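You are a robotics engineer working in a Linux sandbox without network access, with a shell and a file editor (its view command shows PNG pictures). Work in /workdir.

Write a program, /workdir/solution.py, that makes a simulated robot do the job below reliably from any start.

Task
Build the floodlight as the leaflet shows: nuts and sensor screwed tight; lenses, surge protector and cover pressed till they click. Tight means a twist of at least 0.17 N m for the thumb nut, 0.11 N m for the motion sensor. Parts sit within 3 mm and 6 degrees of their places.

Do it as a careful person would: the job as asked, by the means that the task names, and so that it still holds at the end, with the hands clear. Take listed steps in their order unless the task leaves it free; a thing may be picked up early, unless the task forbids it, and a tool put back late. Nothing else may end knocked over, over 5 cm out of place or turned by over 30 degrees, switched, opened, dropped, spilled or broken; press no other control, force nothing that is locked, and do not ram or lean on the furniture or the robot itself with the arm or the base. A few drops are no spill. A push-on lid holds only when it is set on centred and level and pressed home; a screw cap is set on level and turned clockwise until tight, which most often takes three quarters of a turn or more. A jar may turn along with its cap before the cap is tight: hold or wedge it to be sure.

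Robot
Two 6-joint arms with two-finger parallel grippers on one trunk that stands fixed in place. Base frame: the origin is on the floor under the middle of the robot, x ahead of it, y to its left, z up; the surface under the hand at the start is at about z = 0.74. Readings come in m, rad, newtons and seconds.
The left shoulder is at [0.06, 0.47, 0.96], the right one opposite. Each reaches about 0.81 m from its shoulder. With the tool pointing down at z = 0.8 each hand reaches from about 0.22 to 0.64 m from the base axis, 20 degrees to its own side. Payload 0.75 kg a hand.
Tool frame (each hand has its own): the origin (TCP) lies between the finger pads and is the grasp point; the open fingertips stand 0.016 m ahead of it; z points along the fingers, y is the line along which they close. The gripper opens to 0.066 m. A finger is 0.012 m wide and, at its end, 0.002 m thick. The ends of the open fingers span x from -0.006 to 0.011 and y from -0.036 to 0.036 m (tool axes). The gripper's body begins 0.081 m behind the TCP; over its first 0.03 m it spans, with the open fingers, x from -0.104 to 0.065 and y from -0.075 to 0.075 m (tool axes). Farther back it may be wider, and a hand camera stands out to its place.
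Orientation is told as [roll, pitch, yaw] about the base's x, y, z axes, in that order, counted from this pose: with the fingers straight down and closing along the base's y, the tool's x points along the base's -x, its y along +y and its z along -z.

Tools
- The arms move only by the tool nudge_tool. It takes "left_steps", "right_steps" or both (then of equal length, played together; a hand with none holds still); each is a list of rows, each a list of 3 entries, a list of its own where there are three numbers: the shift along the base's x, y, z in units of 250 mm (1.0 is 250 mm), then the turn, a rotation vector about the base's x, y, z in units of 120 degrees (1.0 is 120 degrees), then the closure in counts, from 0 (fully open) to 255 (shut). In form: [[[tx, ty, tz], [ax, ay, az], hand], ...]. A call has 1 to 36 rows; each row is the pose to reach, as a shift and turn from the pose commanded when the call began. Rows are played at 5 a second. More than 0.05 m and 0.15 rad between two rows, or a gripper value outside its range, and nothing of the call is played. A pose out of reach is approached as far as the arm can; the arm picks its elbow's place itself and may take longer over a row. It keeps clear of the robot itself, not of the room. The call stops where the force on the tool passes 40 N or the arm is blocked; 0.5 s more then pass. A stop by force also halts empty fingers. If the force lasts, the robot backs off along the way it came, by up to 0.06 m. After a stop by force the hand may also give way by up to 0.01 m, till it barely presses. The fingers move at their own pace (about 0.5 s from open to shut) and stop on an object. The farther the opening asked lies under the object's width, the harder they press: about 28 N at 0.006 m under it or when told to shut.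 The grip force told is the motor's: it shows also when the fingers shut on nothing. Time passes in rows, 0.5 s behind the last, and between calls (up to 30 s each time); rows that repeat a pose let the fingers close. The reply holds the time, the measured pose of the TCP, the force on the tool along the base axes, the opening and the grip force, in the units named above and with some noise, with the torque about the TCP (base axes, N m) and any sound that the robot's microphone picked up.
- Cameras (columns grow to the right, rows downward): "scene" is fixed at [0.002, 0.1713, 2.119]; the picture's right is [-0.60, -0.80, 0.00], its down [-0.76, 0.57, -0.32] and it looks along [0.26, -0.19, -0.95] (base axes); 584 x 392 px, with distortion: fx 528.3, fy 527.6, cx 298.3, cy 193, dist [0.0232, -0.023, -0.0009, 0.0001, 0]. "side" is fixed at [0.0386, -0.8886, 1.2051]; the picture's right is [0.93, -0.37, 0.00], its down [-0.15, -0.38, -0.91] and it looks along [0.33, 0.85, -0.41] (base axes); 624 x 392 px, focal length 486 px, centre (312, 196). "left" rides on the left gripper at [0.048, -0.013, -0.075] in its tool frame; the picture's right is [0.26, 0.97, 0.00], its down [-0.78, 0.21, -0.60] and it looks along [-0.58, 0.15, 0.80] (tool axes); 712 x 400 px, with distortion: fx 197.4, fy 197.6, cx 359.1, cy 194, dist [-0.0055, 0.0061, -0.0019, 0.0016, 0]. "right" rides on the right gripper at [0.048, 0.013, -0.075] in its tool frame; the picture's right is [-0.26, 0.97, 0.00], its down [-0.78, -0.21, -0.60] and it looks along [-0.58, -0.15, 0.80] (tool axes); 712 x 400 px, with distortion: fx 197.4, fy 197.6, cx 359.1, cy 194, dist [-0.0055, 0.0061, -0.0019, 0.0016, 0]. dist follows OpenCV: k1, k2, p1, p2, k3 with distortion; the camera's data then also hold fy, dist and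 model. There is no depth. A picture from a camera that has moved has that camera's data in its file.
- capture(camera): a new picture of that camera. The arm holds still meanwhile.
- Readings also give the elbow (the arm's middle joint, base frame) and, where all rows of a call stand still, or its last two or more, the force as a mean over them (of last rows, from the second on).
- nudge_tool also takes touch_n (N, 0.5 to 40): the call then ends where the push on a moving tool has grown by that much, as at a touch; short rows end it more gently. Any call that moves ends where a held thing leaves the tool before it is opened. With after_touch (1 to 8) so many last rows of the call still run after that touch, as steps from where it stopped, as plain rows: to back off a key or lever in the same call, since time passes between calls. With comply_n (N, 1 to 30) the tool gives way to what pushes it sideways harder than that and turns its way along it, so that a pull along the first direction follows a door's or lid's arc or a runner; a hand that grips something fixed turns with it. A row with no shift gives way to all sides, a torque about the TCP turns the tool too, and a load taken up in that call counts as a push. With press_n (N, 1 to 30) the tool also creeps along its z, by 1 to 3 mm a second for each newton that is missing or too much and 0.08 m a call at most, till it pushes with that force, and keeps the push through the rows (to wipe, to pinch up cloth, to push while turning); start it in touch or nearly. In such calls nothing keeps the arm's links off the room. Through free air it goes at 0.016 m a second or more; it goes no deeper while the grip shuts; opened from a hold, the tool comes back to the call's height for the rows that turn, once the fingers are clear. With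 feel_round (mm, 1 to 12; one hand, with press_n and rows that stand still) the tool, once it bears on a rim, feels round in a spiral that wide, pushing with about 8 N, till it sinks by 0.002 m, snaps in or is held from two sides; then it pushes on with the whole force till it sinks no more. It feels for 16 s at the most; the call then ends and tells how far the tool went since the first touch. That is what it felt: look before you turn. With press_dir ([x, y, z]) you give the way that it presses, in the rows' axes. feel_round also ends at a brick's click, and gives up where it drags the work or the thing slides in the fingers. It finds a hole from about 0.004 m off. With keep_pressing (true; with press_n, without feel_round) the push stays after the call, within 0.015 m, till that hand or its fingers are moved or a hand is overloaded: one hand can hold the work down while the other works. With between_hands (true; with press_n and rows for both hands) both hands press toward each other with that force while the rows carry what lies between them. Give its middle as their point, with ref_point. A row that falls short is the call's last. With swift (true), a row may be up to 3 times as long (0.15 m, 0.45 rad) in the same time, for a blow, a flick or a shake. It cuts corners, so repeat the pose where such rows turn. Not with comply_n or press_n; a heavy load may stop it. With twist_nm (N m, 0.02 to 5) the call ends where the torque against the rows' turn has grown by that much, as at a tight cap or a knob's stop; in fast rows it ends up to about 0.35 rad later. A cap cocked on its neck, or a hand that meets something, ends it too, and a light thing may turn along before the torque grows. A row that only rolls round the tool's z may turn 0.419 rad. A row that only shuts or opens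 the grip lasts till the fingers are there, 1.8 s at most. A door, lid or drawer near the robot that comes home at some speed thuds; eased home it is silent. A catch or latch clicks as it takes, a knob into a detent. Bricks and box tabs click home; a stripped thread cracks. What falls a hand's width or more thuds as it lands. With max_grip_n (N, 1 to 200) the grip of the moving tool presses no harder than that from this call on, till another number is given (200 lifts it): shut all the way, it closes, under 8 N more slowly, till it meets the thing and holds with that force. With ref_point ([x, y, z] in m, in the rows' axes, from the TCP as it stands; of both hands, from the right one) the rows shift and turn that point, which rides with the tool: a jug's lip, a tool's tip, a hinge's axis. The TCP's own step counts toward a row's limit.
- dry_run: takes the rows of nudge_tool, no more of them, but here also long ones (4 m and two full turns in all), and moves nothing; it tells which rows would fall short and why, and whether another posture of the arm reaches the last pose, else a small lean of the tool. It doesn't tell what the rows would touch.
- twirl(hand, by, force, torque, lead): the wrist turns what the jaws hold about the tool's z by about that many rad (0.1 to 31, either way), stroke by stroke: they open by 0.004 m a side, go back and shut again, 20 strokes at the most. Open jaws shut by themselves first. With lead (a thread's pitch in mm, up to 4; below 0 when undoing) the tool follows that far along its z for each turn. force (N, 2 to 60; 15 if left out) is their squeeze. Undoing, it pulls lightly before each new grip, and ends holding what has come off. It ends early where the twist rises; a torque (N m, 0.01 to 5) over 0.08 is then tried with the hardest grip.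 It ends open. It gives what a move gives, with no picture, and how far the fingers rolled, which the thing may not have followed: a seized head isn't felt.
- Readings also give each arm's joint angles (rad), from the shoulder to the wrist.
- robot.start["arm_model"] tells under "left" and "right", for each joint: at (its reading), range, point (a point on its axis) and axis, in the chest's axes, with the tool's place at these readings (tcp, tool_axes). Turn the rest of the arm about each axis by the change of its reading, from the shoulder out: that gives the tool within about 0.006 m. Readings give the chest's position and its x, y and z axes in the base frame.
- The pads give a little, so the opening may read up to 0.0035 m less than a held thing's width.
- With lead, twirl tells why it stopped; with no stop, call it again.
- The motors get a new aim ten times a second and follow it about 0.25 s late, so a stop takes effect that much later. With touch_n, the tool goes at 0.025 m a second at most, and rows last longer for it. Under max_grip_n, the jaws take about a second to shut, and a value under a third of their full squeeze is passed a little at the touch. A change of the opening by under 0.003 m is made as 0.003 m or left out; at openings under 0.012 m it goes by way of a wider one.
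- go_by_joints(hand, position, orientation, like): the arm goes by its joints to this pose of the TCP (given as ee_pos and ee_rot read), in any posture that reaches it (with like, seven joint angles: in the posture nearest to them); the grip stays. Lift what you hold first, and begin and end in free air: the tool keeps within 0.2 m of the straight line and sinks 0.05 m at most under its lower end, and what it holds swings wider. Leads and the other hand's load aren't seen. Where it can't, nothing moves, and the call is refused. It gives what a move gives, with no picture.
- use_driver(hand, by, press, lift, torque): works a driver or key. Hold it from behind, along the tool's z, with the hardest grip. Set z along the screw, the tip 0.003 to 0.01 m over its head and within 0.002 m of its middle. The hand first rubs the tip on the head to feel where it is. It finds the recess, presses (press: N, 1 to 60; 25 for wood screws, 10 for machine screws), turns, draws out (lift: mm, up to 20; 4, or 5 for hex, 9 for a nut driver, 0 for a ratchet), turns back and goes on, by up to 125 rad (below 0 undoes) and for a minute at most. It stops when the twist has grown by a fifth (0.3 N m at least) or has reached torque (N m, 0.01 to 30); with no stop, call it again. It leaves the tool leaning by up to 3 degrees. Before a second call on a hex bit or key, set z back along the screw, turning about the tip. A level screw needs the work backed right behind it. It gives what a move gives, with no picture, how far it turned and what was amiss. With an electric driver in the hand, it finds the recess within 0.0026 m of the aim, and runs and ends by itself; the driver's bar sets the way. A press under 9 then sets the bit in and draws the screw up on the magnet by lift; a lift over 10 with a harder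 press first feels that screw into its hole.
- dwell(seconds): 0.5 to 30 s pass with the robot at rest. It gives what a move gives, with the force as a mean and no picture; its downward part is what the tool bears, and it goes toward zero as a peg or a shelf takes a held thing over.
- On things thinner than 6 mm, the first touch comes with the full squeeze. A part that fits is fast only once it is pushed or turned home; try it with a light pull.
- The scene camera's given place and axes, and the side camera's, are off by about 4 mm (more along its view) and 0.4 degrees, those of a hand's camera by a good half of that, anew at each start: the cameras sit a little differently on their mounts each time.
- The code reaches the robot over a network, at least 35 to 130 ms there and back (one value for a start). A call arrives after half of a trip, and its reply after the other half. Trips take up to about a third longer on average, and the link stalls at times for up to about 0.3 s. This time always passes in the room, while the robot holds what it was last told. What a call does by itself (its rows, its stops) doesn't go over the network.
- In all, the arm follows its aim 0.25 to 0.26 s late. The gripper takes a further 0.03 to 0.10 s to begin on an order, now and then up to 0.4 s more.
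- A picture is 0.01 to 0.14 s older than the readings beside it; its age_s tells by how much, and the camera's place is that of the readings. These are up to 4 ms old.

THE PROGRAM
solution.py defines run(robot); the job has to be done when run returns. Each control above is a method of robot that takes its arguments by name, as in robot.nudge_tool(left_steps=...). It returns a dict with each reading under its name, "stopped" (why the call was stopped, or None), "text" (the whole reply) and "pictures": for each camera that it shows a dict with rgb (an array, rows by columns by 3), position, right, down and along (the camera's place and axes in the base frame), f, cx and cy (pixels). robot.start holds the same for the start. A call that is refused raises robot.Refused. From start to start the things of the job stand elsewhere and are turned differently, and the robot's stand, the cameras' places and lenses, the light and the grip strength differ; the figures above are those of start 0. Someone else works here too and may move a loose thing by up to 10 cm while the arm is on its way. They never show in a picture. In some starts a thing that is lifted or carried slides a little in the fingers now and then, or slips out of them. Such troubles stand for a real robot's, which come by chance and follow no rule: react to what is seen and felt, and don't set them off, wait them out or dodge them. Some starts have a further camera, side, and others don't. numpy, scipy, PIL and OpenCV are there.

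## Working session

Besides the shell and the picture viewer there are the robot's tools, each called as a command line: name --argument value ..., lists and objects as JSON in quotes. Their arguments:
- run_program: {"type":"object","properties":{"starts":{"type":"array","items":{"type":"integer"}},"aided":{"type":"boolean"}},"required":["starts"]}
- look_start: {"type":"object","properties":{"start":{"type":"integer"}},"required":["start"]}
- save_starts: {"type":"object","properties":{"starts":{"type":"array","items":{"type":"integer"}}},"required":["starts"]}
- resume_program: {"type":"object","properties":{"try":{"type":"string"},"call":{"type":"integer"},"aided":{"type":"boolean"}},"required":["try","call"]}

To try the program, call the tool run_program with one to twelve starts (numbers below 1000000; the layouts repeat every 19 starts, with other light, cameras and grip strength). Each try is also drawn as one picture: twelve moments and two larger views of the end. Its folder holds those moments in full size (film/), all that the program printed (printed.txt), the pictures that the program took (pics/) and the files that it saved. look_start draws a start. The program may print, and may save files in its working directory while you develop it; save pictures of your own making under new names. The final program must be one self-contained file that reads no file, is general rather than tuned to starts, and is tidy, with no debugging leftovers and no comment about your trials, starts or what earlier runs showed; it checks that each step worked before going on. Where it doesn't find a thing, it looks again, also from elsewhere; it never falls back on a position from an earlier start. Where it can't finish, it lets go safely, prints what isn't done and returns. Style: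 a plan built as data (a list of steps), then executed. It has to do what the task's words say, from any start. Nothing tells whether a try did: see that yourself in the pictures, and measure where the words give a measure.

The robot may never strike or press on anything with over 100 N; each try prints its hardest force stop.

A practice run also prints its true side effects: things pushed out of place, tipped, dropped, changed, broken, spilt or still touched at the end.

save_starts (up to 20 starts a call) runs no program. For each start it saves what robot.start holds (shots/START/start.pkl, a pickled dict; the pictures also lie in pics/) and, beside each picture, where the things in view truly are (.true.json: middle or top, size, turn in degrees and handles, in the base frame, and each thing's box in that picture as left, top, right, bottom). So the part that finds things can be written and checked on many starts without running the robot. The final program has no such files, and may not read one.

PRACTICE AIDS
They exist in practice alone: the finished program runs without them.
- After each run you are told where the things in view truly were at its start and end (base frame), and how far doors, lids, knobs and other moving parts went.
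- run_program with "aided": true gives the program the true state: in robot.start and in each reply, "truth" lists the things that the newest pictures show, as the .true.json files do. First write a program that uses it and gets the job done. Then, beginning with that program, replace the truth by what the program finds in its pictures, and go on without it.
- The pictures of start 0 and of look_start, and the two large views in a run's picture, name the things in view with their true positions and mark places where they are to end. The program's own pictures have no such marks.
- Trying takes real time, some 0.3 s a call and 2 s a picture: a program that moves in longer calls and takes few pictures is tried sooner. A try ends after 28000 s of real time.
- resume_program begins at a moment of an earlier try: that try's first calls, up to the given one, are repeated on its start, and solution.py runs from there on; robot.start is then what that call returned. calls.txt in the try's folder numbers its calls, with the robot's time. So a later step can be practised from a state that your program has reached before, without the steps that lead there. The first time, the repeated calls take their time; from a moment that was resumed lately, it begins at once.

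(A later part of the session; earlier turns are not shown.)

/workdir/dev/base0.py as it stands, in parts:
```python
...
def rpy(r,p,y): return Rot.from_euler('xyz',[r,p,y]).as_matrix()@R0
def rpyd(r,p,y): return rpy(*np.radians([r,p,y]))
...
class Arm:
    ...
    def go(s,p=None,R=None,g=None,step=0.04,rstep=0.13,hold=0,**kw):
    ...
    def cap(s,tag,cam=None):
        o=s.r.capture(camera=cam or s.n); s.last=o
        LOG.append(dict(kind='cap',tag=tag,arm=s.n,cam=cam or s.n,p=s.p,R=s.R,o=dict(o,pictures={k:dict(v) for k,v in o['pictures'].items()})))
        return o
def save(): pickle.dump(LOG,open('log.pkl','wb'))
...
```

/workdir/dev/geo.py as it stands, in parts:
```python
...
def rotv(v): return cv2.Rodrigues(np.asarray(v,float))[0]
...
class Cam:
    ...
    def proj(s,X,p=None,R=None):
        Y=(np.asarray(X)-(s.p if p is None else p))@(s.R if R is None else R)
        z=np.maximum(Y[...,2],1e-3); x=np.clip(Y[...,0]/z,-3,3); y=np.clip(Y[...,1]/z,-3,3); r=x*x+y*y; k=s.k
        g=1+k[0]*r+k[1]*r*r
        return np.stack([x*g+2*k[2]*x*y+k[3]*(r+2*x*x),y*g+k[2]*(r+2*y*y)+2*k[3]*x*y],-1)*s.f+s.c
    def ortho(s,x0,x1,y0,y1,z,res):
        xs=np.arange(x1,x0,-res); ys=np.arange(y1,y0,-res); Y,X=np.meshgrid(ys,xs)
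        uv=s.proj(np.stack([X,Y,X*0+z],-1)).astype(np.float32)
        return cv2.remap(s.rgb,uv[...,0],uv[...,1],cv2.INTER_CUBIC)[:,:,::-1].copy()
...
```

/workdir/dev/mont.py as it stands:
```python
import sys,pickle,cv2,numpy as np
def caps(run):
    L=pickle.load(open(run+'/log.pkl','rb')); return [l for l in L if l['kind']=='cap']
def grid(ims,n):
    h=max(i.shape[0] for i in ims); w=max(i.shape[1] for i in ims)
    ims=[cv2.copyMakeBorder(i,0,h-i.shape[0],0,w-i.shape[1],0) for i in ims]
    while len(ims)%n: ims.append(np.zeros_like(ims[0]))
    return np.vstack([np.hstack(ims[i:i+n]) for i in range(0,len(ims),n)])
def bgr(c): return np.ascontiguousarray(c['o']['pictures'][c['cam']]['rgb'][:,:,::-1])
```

View /workdir/v/a.png

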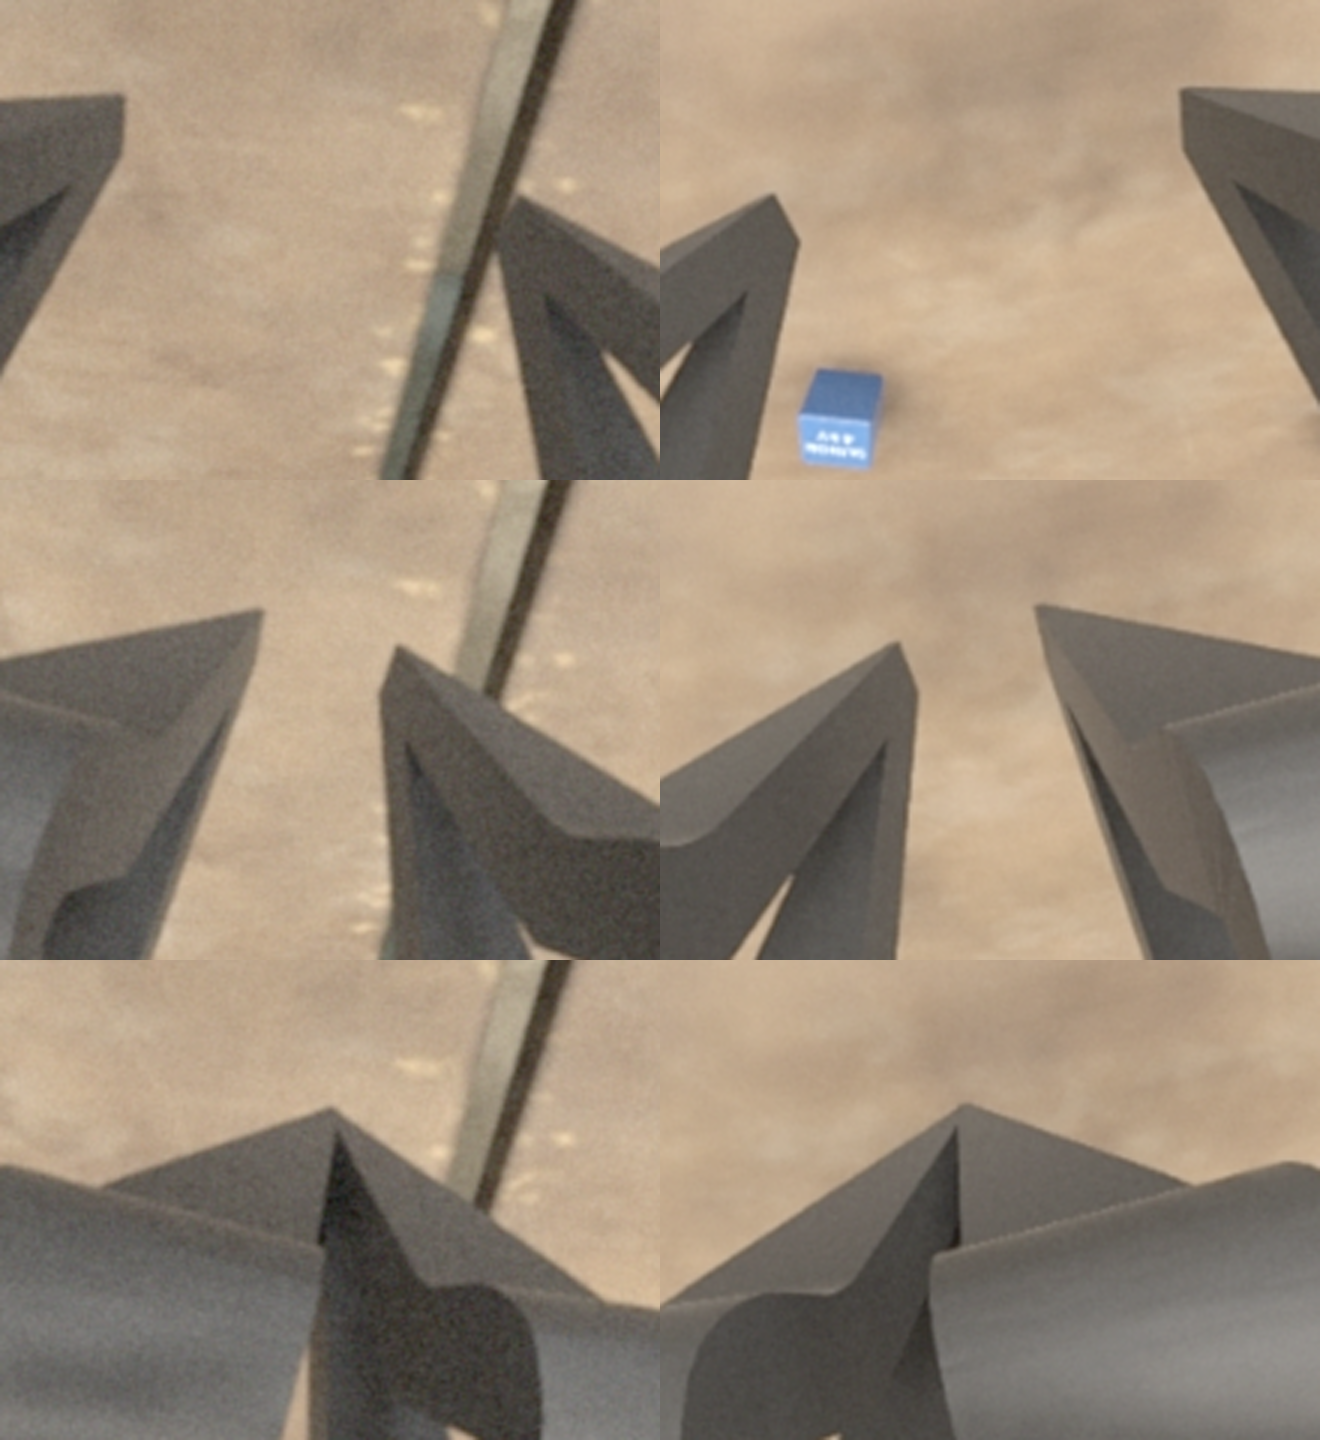

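```bash
cd /workdir; cat > dev/fing.py <<'EOF'
import sys; sys.path.insert(0,'dev')
from mont import *
from geo import *
from base0 import rpy
np.set_printoptions(suppress=True,linewidth=200,precision=4)
C=caps('runs/004_start0'); F=[c for c in C if c['tag']=='finger']
MM={}
for n in ('left','right'):
    ps=[];Rs=[]
    for s in range(19):
        st=pickle.load(open(f'shots/{s}/start.pkl','rb')); c=Cam(st['pictures'][n]); R=rpy(*st[n+'_ee_rot']); ps.append(R.T@(c.p-st[n+'_ee_pos'])); Rs.append(R.T@c.R)
    MM[n]=(np.mean(ps,0)*1000,Rot.from_matrix(Rs).mean().as_matrix()); print(n,MM[n][0],np.std(ps,0)*1000,MM[n][1].T,c.f,c.c)
ims=[]
for n,i,d,r,pts in (('left',0,[-0.64,2.22,0.59],[.11,-.12,0],[(125,95,-1),(122,155,-1),(520,195,1),(497,242,1)]),('right',4,[-3.01,.95,3.1],[.07,-.22,0],[(520,88,1),(524,148,1),(114,193,-1),(140,241,-1)])):
    c=Cam(F[i]['o']['pictures'][n]); p=MM[n][0]+d; R=rotv(np.radians(r))@MM[n][1]
    for X,Y,s in pts:
        uv=np.array([(X+.5)/3-.5+250,(Y+.5)/3-.5+100]); ray=R@np.r_[(uv-c.c)/c.f,1]; print(n,p+ray*(s*33.05-p[1])/ray[1])
    for s in (-1,1):
        X,Z=np.meshgrid(np.arange(-35,35,.2),np.arange(-70,25,.2)); uv=c.proj(np.stack([X,X*0+s*33.05,Z],-1),p,R).astype(np.float32)
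        im=(255*(cv2.remap(c.rgb,uv[...,0],uv[...,1],cv2.INTER_CUBIC)/255.)**.6).astype(np.uint8)[:,:,::-1].copy()
        for x in range(-30,31,10):
            for z in range(-60,21,10): cv2.circle(im,(int((x+35)*5),int((z+70)*5)),3 if x==z==0 else 1,(0,0,255),-1)
        ims.append(im)
cv2.imwrite('v/a.png',grid(ims,4))
EOF
python3 dev/fing.py
```

```text
left [ 47.7666 -12.6098 -74.9775] [0.4695 0.4009 0.1771] [[ 0.2562  0.9666  0.    ]
 [-0.7755  0.2056 -0.5969]
 [-0.577   0.1529  0.8023]] [197.4 197.6] [359.1 194. ]
right [ 47.693   12.5952 -75.2019] [0.1991 0.2278 0.1521] [[-0.2562  0.9666 -0.    ]
 [-0.7756 -0.2056 -0.5969]
 [-0.577  -0.1529  0.8023]] [197.4 197.6] [359.1 194. ]
left [  8.3428 -33.05    16.8218]
left [ -2.2086 -33.05    17.211 ]
left [ 8.9755 33.05   14.8746]
left [-0.4949 33.05   14.4479]
right [ 9.4831 33.05   13.8176]
right [-0.2252 33.05   13.9856]
right [  8.2069 -33.05    15.7489]
right [ -1.6083 -33.05    15.7655]
```

View /workdir/v/a.png

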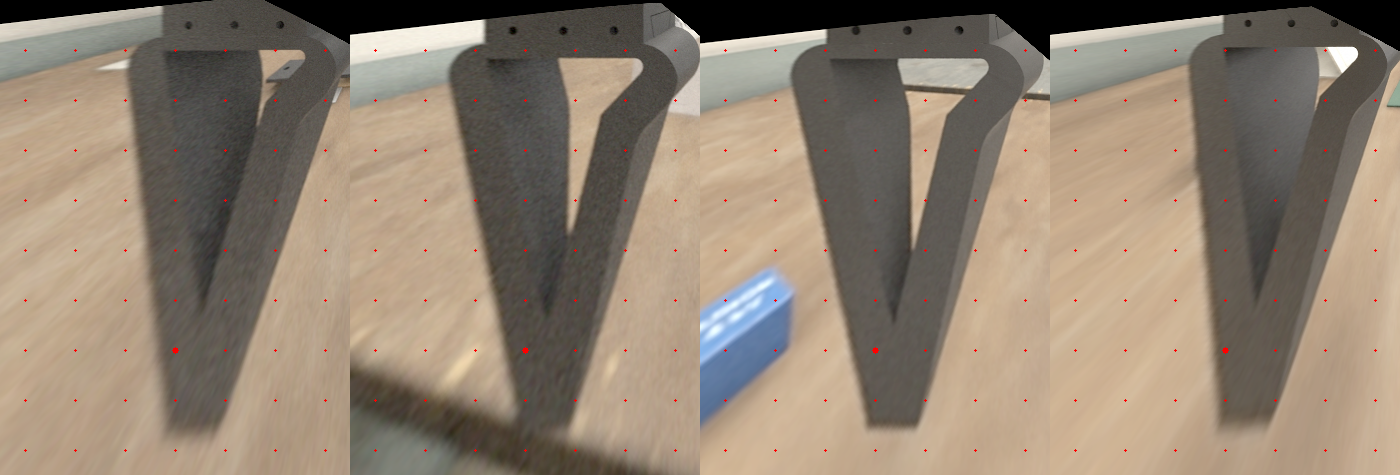

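```bash
cd /workdir
cat > dev/e4.py <<'EOF'
def jump(a,p,rot):
    o=a.r.go_by_joints(hand=a.n,position=list(p),orientation=list(np.radians(rot))); a.p=np.array(p,float); a.R=rpyd(*rot)
def run(robot):
    A={n:Arm(robot,n) for n in ('left','right')}
    try:
        jump(A['right'],[0.3,-0.45,1.0],[0,0,0]); jump(A['left'],[0.3,0.45,1.0],[0,0,0])
        a=A['right']
        for (x,y),yaw in (((0.591,-0.383),0),((0.638,-0.2),20),((0.431,-0.465),-10),((0.257,-0.066),50),((0.241,0.001),50),((0.347,-0.283),50),((0.39,-0.09),30),((0.46,-0.05),50)):
            R=rpyd(0,-40,yaw); p=np.array([x,y,0.785])+[R[0,2]*-0.03,R[1,2]*-0.03,0.03*(y>-0.1 and x>0.3)+0.01*(x==0.347)]
            a.go(p+[0,0,0.08],R); a.go(p,hold=3); a.cap('side'); a.go(p+[0,0,0.08])
        n=np.array([-np.cos(0.47),0,np.sin(0.47)]); up=np.array([np.sin(0.47),0,np.cos(0.47)])
        a.go([0.5,-0.1,0.95],rpyd(0,-60,20))
        for h,y in ((0.16,-0.08),(0.16,-0.02)):
            a.go(np.array([0.6155,y,0.74])+up*h+n*0.05,rpyd(0,-65,25),hold=3); a.cap('leaf')
        a.go([0.3,-0.45,1.0],rpyd(0,0,0)); a=A['left']
        a.go([0.5,0.15,0.95],rpyd(0,-60,-20))
        for h,y in ((0.16,0.13),(0.16,0.04)):
            a.go(np.array([0.6155,y,0.74])+up*h+n*0.045,rpyd(0,-65,-20),hold=3); a.cap('leaf')
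    finally: save()
EOF
cat dev/base0.py dev/e4.py > solution.py
```

```text
(no output)
```

run_program --starts '[0]' --aided true

```text
start 0: the program ran to its end; ended at 57 s after 45 calls; force stops 0; side effects: none; picture: runs/005_start0/film.png
truly, at the start (base frame, m): diode board middle [0.392, 0.252, 0.757], turned 0.0 degrees; lens plate middle [0.392, 0.328, 0.759], turned 0.0 degrees; lamp driver middle [0.348, -0.447, 0.751], turned 45.0 degrees; thumb nut middle [0.241, 0.001, 0.746], turned -111.0 degrees; thumb nut middle [0.553, 0.067, 0.746], turned -136.0 degrees; frosted lens middle [0.288, 0.159, 0.749], turned 27.0 degrees; frosted lens middle [0.382, -0.37, 0.749], turned 159.0 degrees; frosted lens middle [0.253, -0.408, 0.749], turned 67.0 degrees; frosted lens middle [0.257, -0.066, 0.749], turned 4.0 degrees; frosted lens middle [0.431, -0.465, 0.749], turned -112.0 degrees; surge protector middle [0.591, -0.383, 0.752], turned -111.0 degrees; gear cover middle [0.347, -0.283, 0.755], turned 158.0 degrees; motion sensor middle [0.638, -0.2, 0.755], turned 79.0 degrees; floodlight body middle [0.422, -0.001, 0.766], turned -90.0 degrees; leaflet middle [0.712, 0.074, 0.873], turned -91.0 degrees
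truly, at the end (base frame, m): diode board middle [0.392, 0.252, 0.757], turned 0.0 degrees; lens plate middle [0.392, 0.328, 0.759], turned 0.0 degrees; lamp driver middle [0.348, -0.447, 0.751], turned 45.0 degrees; thumb nut middle [0.241, 0.001, 0.746], turned -111.0 degrees; thumb nut middle [0.553, 0.067, 0.746], turned -136.0 degrees; frosted lens middle [0.288, 0.159, 0.749], turned 27.0 degrees; frosted lens middle [0.382, -0.37, 0.749], turned 159.0 degrees; frosted lens middle [0.253, -0.408, 0.749], turned 67.0 degrees; frosted lens middle [0.257, -0.066, 0.749], turned 4.0 degrees; frosted lens middle [0.431, -0.465, 0.749], turned -112.0 degrees; surge protector middle [0.591, -0.383, 0.752], turned -111.0 degrees; gear cover middle [0.347, -0.283, 0.755], turned 158.0 degrees; motion sensor middle [0.638, -0.2, 0.755], turned 79.0 degrees; leaflet middle [0.712, 0.074, 0.873], turned -91.0 degrees; floodlight body middle [0.422, -0.001, 0.766], turned -90.0 degrees
 [ 0.245 -0.081  0.865] err [-2.7 -7.6 23.6] [-1.9  0.7  0. ] F [1.8, 0.6, -6.7] w 0.0661 0.0 stop None t 24.3 [] 1.1
right go [ 0.229 -0.014  0.865] err [-2.7 -7.  31. ] [-0.9  0.4  0. ] F [-1.2, -9.8, 0.0] w 0.0661 0.0 stop None t 25.3 [] 1.0
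right go [ 0.229 -0.014  0.785] err [-0.2 -1.4 46.6] [-0.3  0.3 -0.7] F [0.7, 0.9, 3.2] w 0.0661 0.1 stop None t 26.3 [] 1.0
right go [ 0.229 -0.014  0.865] err [-2.6 -7.  29.2] [-2.1  0.4  0. ] F [1.2, -0.4, -7.0] w 0.0661 0.0 stop None t 27.5 [] 1.0
right go [ 0.335 -0.298  0.875] err [-2.  -0.1 42.3] [-0.2  0.6  0.2] F [8.8, 4.3, -4.2] w 0.0661 0.0 stop None t 29.9 [] 2.0
right go [ 0.335 -0.298  0.795] err [-0.4 -2.3 45.7] [-0.4  0.2  0. ] F [1.1, 1.5, 4.0] w 0.0661 0.0 stop None t 31.5 [] 2.3
right go [ 0.335 -0.298  0.875] err [-5.  -2.  36.2] [-0.4  1.7 -0.4] F [-0.8, 1.4, -6.9] w 0.0661 0.0 stop None t 32.7 [] 1.1
right go [ 0.373 -0.1    0.895] err [-2.8 -5.2 38.9] [-0.6  0.9  0.4] F [-2.9, -8.4, -0.6] w 0.0661 0.1 stop None t 34.6 [] 1.8
right go [ 0.373 -0.1    0.815] err [-0.1 -4.  45.8] [-0.3  0.3 -0.1] F [-0.6, 1.9, 4.0] w 0.0661 0.0 stop None t 36.2 [] 1.3
right go [ 0.373 -0.1    0.895] err [-4.5 -8.2 29.1] [-1.7  1.2  0.2] F [0.9, 0.4, -7.7] w 0.0661 0.1 stop None t 37.4 [] 1.0
right go [ 0.448 -0.065  0.895] err [-5.  -5.4 37.1] [-1.   0.3 -0.1] F [-8.1, -7.3, -1.0] w 0.0661 0.1 stop None t 38.6 [] 1.2
right go [ 0.448 -0.065  0.815] err [-4.5 -3.5 41.2] [-0.5  0.4 -0.1] F [-2.4, -2.9, 2.1] w 0.0661 0.0 stop None t 40.2 [] 1.3
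right go [ 0.448 -0.065  0.895] err [-4.3 -3.1 22.2] [-1.8  1.8 -0.1] F [0.5, -0.1, -7.0] w 0.0661 0.0 stop None t 41.4 [] 1.0
right go [ 0.5  -0.1   0.95] err [ 0.5 -1.5 26.6] [-1.1  1.7 -0. ] F [7.4, 7.0, -3.5] w 0.0661 0.1 stop None t 43.2 [] 2.7
right go [ 0.643 -0.08   0.905] err [-3.8 -1.1 32.4] [-1.1  1.2 -0.2] F [-9.3, -8.4, 4.9] w 0.0661 0.1 stop None t 45.2 [] 1.9
right go [ 0.643 -0.02   0.905] err [-4.8  0.8 31.3] [-0.9  1.   0.3] F [-12.8, -13.0, 3.2] w 0.0661 0.1 stop None t 47.0 [] 1.6
right go [ 0.3  -0.45  1.  ] err [ 2.9  0.5 43.2] [ 0.1  0.5 -0. ] F [8.8, 1.1, 2.4] w 0.0661 0.2 stop None t 50.6 [] 3.3
left go [0.5  0.15 0.95] err [-3.6  4.5 -8.3] [0.5 1.4 0.3] F [-5.4, 6.2, 4.0] w 0.0661 0.1 stop None t 53.2 [] 2.4
left go [0.648 0.13  0.903] err [-4.1  4.2 -9.4] [0.5 0.9 0.1] F [-9.4, 4.2, 5.4] w 0.0661 0.1 stop None t 55.2 [] 2.6
left go [0.648 0.04  0.903] err [ -4.4   0.1 -14.8] [ 0.5  0.9 -0.3] F [-10.6, 10.5, 5.5] w 0.0661 0.0 stop None t 57.2 [] 1.5
```

```bash
cd /workdir; python3 -c "
import sys; sys.path.insert(0,'dev')
from mont import *
C=caps('runs/005_start0')
def z(c): return cv2.resize(bgr(c)[::-1,::-1][215:375,266:446],None,fx=2.4,fy=2.4,interpolation=cv2.INTER_CUBIC)
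cv2.imwrite('v/a.png',grid([z(c) for c in C],4))
"
```

```text
(no output)
```

View /workdir/v/a.png

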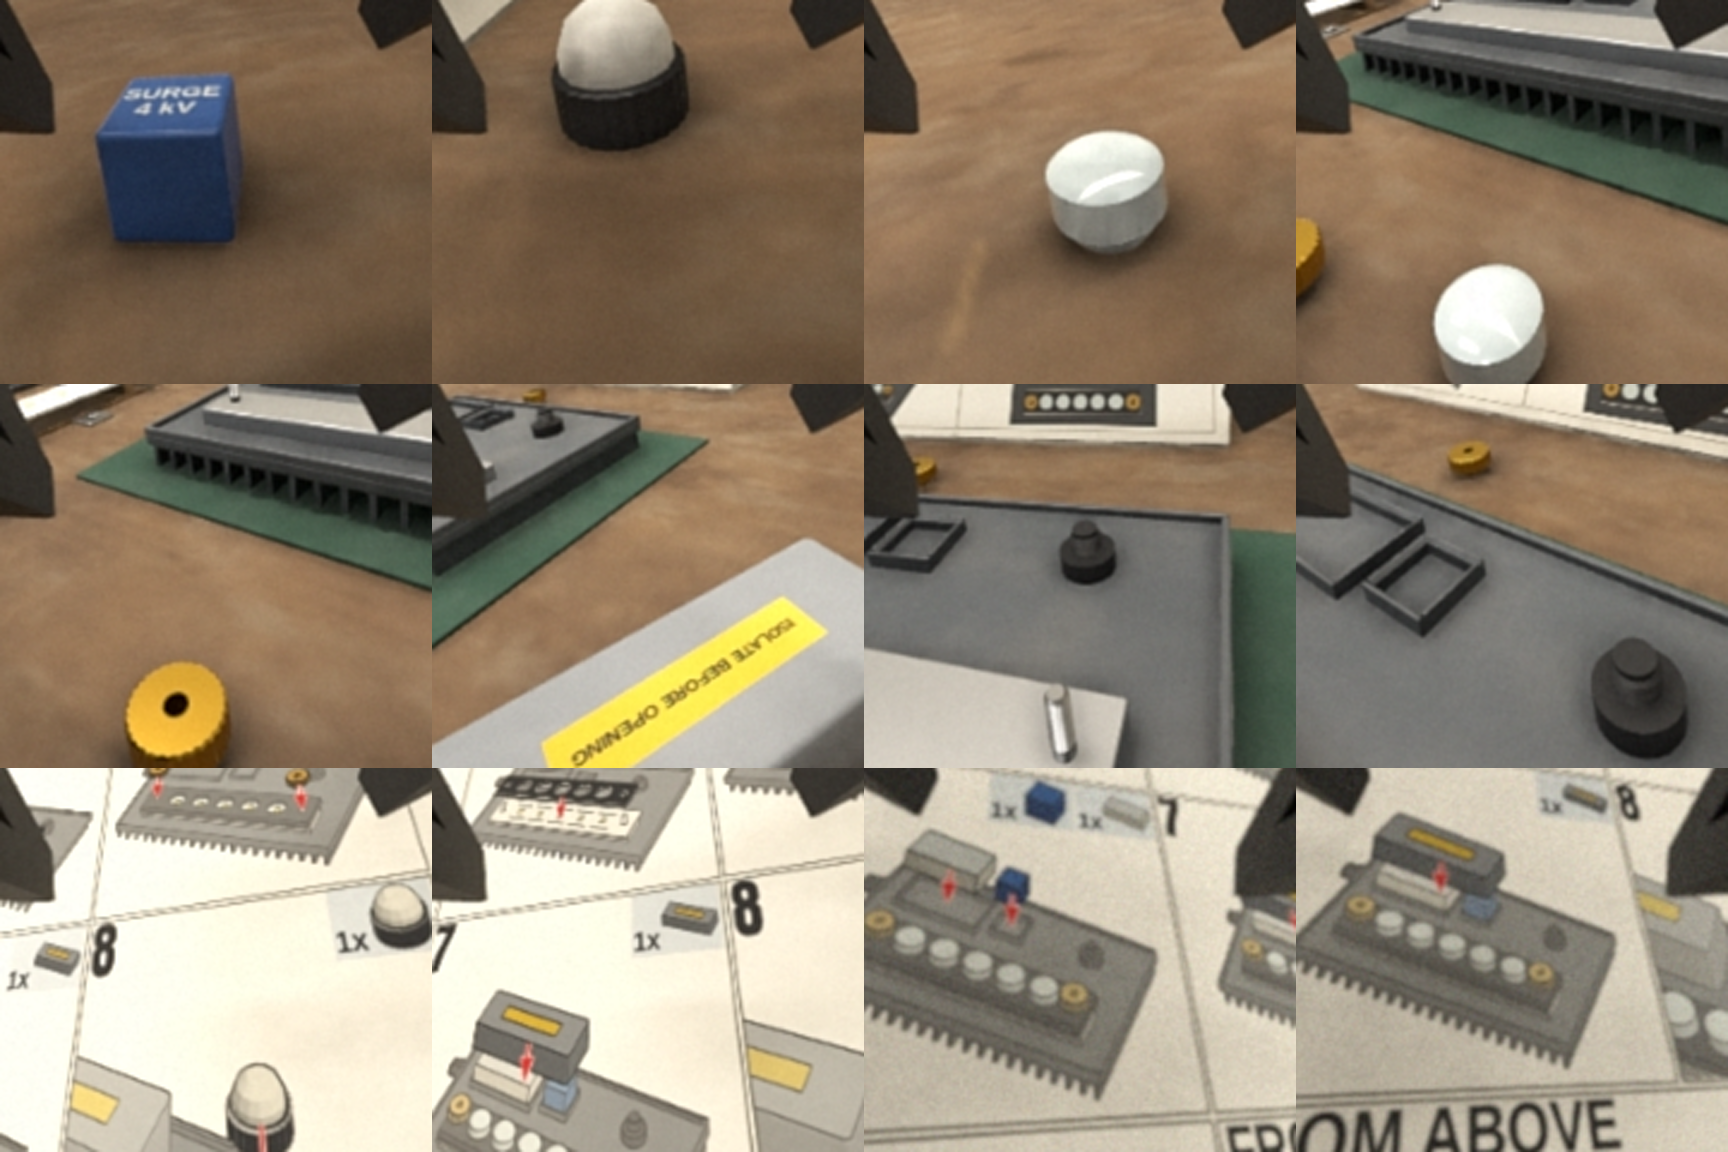

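```bash
cd /workdir; head -14 runs/005_start0/printed.txt | cut -c1-200; python3 -c "
import pickle
for r in ('002','005'):
  L=pickle.load(open(f'runs/{r}_start0/log.pkl','rb'))
  for i,l in enumerate(L):
    if l['kind']=='go':
        t=l['o']['text'].split('chest axes')[1].split('\n')[1:]
        if t: print(r,i,t,l['o'][l['arm']+'_joint angles'])
"
```

```text
right go [ 0.572 -0.383  0.865] err [-5.2 -5.2 -7.7] [-0.5  1.3 -0.4] F [-7.8, -2.6, 4.0] w 0.0661 0.0 stop None t 6.1 [] 2.3
right go [ 0.572 -0.383  0.785] err [-1.2 -2.2 -3.1] [-0.3  0.5 -0.3] F [-2.1, 0.0, 4.6] w 0.0661 0.2 stop None t 7.8 [] 2.3
right go [ 0.572 -0.383  0.865] err [ -7.   -1.1 -19.7] [-1.   2.3  0.3] F [0.8, -0.8, -7.4] w 0.0661 0.0 stop None t 9.1 [] 1.0
right go [ 0.62  -0.207  0.865] err [ -5.1  -1.2 -12.1] [-0.7  1.1  0.1] F [-12.0, -6.4, 0.6] w 0.0661 0.0 stop None t 10.7 [] 1.4
right go [ 0.62  -0.207  0.785] err [-5.  -1.1 -5.1] [-0.5  0.9  0.1] F [0.9, 0.5, 4.5] w 0.0661 0.0 stop None t 12.3 [] 1.4
right go [ 0.62  -0.207  0.865] err [ -8.6  -3.5 -25.5] [-1.5  2.5  0.1] F [-0.6, 0.8, -7.1] w 0.0661 0.1 stop None t 13.5 [] 1.0
right go [ 0.412 -0.462  0.865] err [-1.2  1.8 -6.3] [0.1 1.2 0.1] F [9.4, 2.6, -2.8] w 0.0661 0.0 stop None t 16.1 [] 2.2
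right go [ 0.412 -0.462  0.785] err [-2.6  0.5 -2.3] [-0.   1.  -0.1] F [-1.3, 0.3, 6.3] w 0.0661 0.0 stop None t 17.8 [] 1.5
right go [ 0.412 -0.462  0.865] err [ -6.8  -0.8 -10.7] [-0.9  1.9  0.9] F [-0.8, 2.0, -3.9] w 0.0661 0.1 stop None t 19.1 [] 1.1
right go [ 0.245 -0.081  0.865] err [-0.2 -5.8 -7.4] [-1.1  0.2 -0.1] F [-3.8, -7.5, 1.7] w 0.0661 0.2 stop None t 21.9 [] 2.6
right go [ 0.245 -0.081  0.785] err [ 0.2 -0.1 34.4] [-0.2  0.6 -0.1] F [1.5, 1.7, 2.7] w 0.0661 0.0 stop None t 23.0 [] 1.0
right go [ 0.245 -0.081  0.865] err [-2.7 -7.6 23.6] [-1.9  0.7  0. ] F [1.8, 0.6, -6.7] w 0.0661 0.0 stop None t 24.3 [] 1.1
right go [ 0.229 -0.014  0.865] err [-2.7 -7.  31. ] [-0.9  0.4  0. ] F [-1.2, -9.8, 0.0] w 0.0661 0.0 stop None t 25.3 [] 1.0
right go [ 0.229 -0.014  0.785] err [-0.2 -1.4 46.6] [-0.3  0.3 -0.7] F [0.7, 0.9, 3.2] w 0.0661 0.1 stop None t 26.3 [] 1.0
```

save_starts --starts '[19,20,21,22,23,24,25,26,27,28,29,30,31,32,33,34,35,36,37,38]'

```text
shots/19: start.pkl, pics/000_scene.true.json, pics/000_right.true.json, pics/000_left.true.json, pics/000_side.true.json
shots/20: start.pkl, pics/000_scene.true.json, pics/000_right.true.json, pics/000_left.true.json, pics/000_side.true.json
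shots/21: start.pkl, pics/000_scene.true.json, pics/000_right.true.json, pics/000_left.true.json, pics/000_side.true.json
shots/22: start.pkl, pics/000_scene.true.json, pics/000_right.true.json, pics/000_left.true.json, pics/000_side.true.json
shots/23: start.pkl, pics/000_scene.true.json, pics/000_right.true.json, pics/000_left.true.json, pics/000_side.true.json
shots/24: start.pkl, pics/000_scene.true.json, pics/000_right.true.json, pics/000_left.true.json, pics/000_side.true.json
shots/25: start.pkl, pics/000_scene.true.json, pics/000_right.true.json, pics/000_left.true.json, pics/000_side.true.json
shots/26: start.pkl, pics/000_scene.true.json, pics/000_right.true.json, pics/000_left.true.json, pics/000_side.true.json
shots/27: start.pkl, pics/000_scene.true.json, pics/000_right.true.json, pics/000_left.true.json, pics/000_side.true.json
shots/28: start.pkl, pics/000_scene.true.json, pics/000_right.true.json, pics/000_left.true.json, pics/000_side.true.json
shots/29: start.pkl, pics/000_scene.true.json, pics/000_right.true.json, pics/000_left.true.json, pics/000_side.true.json
shots/30: start.pkl, pics/000_scene.true.json, pics/000_right.true.json, pics/000_left.true.json, pics/000_side.true.json
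shots/31: start.pkl, pics/000_scene.true.json, pics/000_right.true.json, pics/000_left.true.json, pics/000_side.true.json
shots/32: start.pkl, pics/000_scene.true.json, pics/000_right.true.json, pics/000_left.true.json, pics/000_side.true.json
shots/33: start.pkl, pics/000_scene.true.json, pics/000_right.true.json, pics/000_left.true.json, pics/000_side.true.json
shots/34: start.pkl, pics/000_scene.true.json, pics/000_right.true.json, pics/000_left.true.json, pics/000_side.true.json
shots/35: start.pkl, pics/000_scene.true.json, pics/000_right.true.json, pics/000_left.true.json, pics/000_side.true.json
shots/36: start.pkl, pics/000_scene.true.json, pics/000_right.true.json, pics/000_left.true.json, pics/000_side.true.json
shots/37: start.pkl, pics/000_scene.true.json, pics/000_right.true.json, pics/000_left.true.json, pics/000_side.true.json
shots/38: start.pkl, pics/000_scene.true.json, pics/000_right.true.json, pics/000_left.true.json, pics/000_side.true.json
```

save_starts --starts '[39,40,41,42,43,44,45,46,47,48,49,50,51,52,53,54,55,56,57,58]'

```text
shots/39: start.pkl, pics/000_scene.true.json, pics/000_right.true.json, pics/000_left.true.json, pics/000_side.true.json
shots/40: start.pkl, pics/000_scene.true.json, pics/000_right.true.json, pics/000_left.true.json, pics/000_side.true.json
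shots/41: start.pkl, pics/000_scene.true.json, pics/000_right.true.json, pics/000_left.true.json, pics/000_side.true.json
shots/42: start.pkl, pics/000_scene.true.json, pics/000_right.true.json, pics/000_left.true.json, pics/000_side.true.json
shots/43: start.pkl, pics/000_scene.true.json, pics/000_right.true.json, pics/000_left.true.json, pics/000_side.true.json
shots/44: start.pkl, pics/000_scene.true.json, pics/000_right.true.json, pics/000_left.true.json, pics/000_side.true.json
shots/45: start.pkl, pics/000_scene.true.json, pics/000_right.true.json, pics/000_left.true.json, pics/000_side.true.json
shots/46: start.pkl, pics/000_scene.true.json, pics/000_right.true.json, pics/000_left.true.json, pics/000_side.true.json
shots/47: start.pkl, pics/000_scene.true.json, pics/000_right.true.json, pics/000_left.true.json, pics/000_side.true.json
shots/48: start.pkl, pics/000_scene.true.json, pics/000_right.true.json, pics/000_left.true.json, pics/000_side.true.json
shots/49: start.pkl, pics/000_scene.true.json, pics/000_right.true.json, pics/000_left.true.json, pics/000_side.true.json
shots/50: start.pkl, pics/000_scene.true.json, pics/000_right.true.json, pics/000_left.true.json, pics/000_side.true.json
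shots/51: start.pkl, pics/000_scene.true.json, pics/000_right.true.json, pics/000_left.true.json, pics/000_side.true.json
shots/52: start.pkl, pics/000_scene.true.json, pics/000_right.true.json, pics/000_left.true.json, pics/000_side.true.json
shots/53: start.pkl, pics/000_scene.true.json, pics/000_right.true.json, pics/000_left.true.json, pics/000_side.true.json
shots/54: start.pkl, pics/000_scene.true.json, pics/000_right.true.json, pics/000_left.true.json, pics/000_side.true.json
shots/55: start.pkl, pics/000_scene.true.json, pics/000_right.true.json, pics/000_left.true.json, pics/000_side.true.json
shots/56: start.pkl, pics/000_scene.true.json, pics/000_right.true.json, pics/000_left.true.json, pics/000_side.true.json
shots/57: start.pkl, pics/000_scene.true.json, pics/000_right.true.json, pics/000_left.true.json, pics/000_side.true.json
shots/58: start.pkl, pics/000_scene.true.json, pics/000_right.true.json, pics/000_left.true.json, pics/000_side.true.json
```

```bash
cd /workdir; python3 -c "
import sys; sys.path.insert(0,'dev')
from mont import *
from geo import *
ims=[];st_=[]
for s in range(59):
    st=pickle.load(open(f'shots/{s}/start.pkl','rb')); c=Cam(st['pictures']['scene']); im=c.ortho(0.1,0.8,-0.65,0.6,0.755,0.0025); ims.append(im)
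    m=np.median(im[(im[...,2].astype(int)-im[...,0]>25)],0); st_.append([s,*c.p,*m,m[2]/m[0]])
a=np.array(st_); np.set_printoptions(suppress=True,precision=2); print(a.min(0),a.max(0))
sel=[int(a[:,k].argmin()) for k in (1,2,5,7)]+[int(a[:,k].argmax()) for k in (1,2,5,7)]+[10,12,16,36]; print(sel)
cv2.imwrite('v/a.png',grid([ims[s] for s in sel],3))
"
```

```text
[ 0.   -0.17 -0.37  1.63 58.   76.   95.    1.44] [ 58.     0.75   0.38   2.2  107.   135.   166.     1.73]
[16, 53, 5, 32, 53, 11, 18, 12, 10, 12, 16, 36]
```

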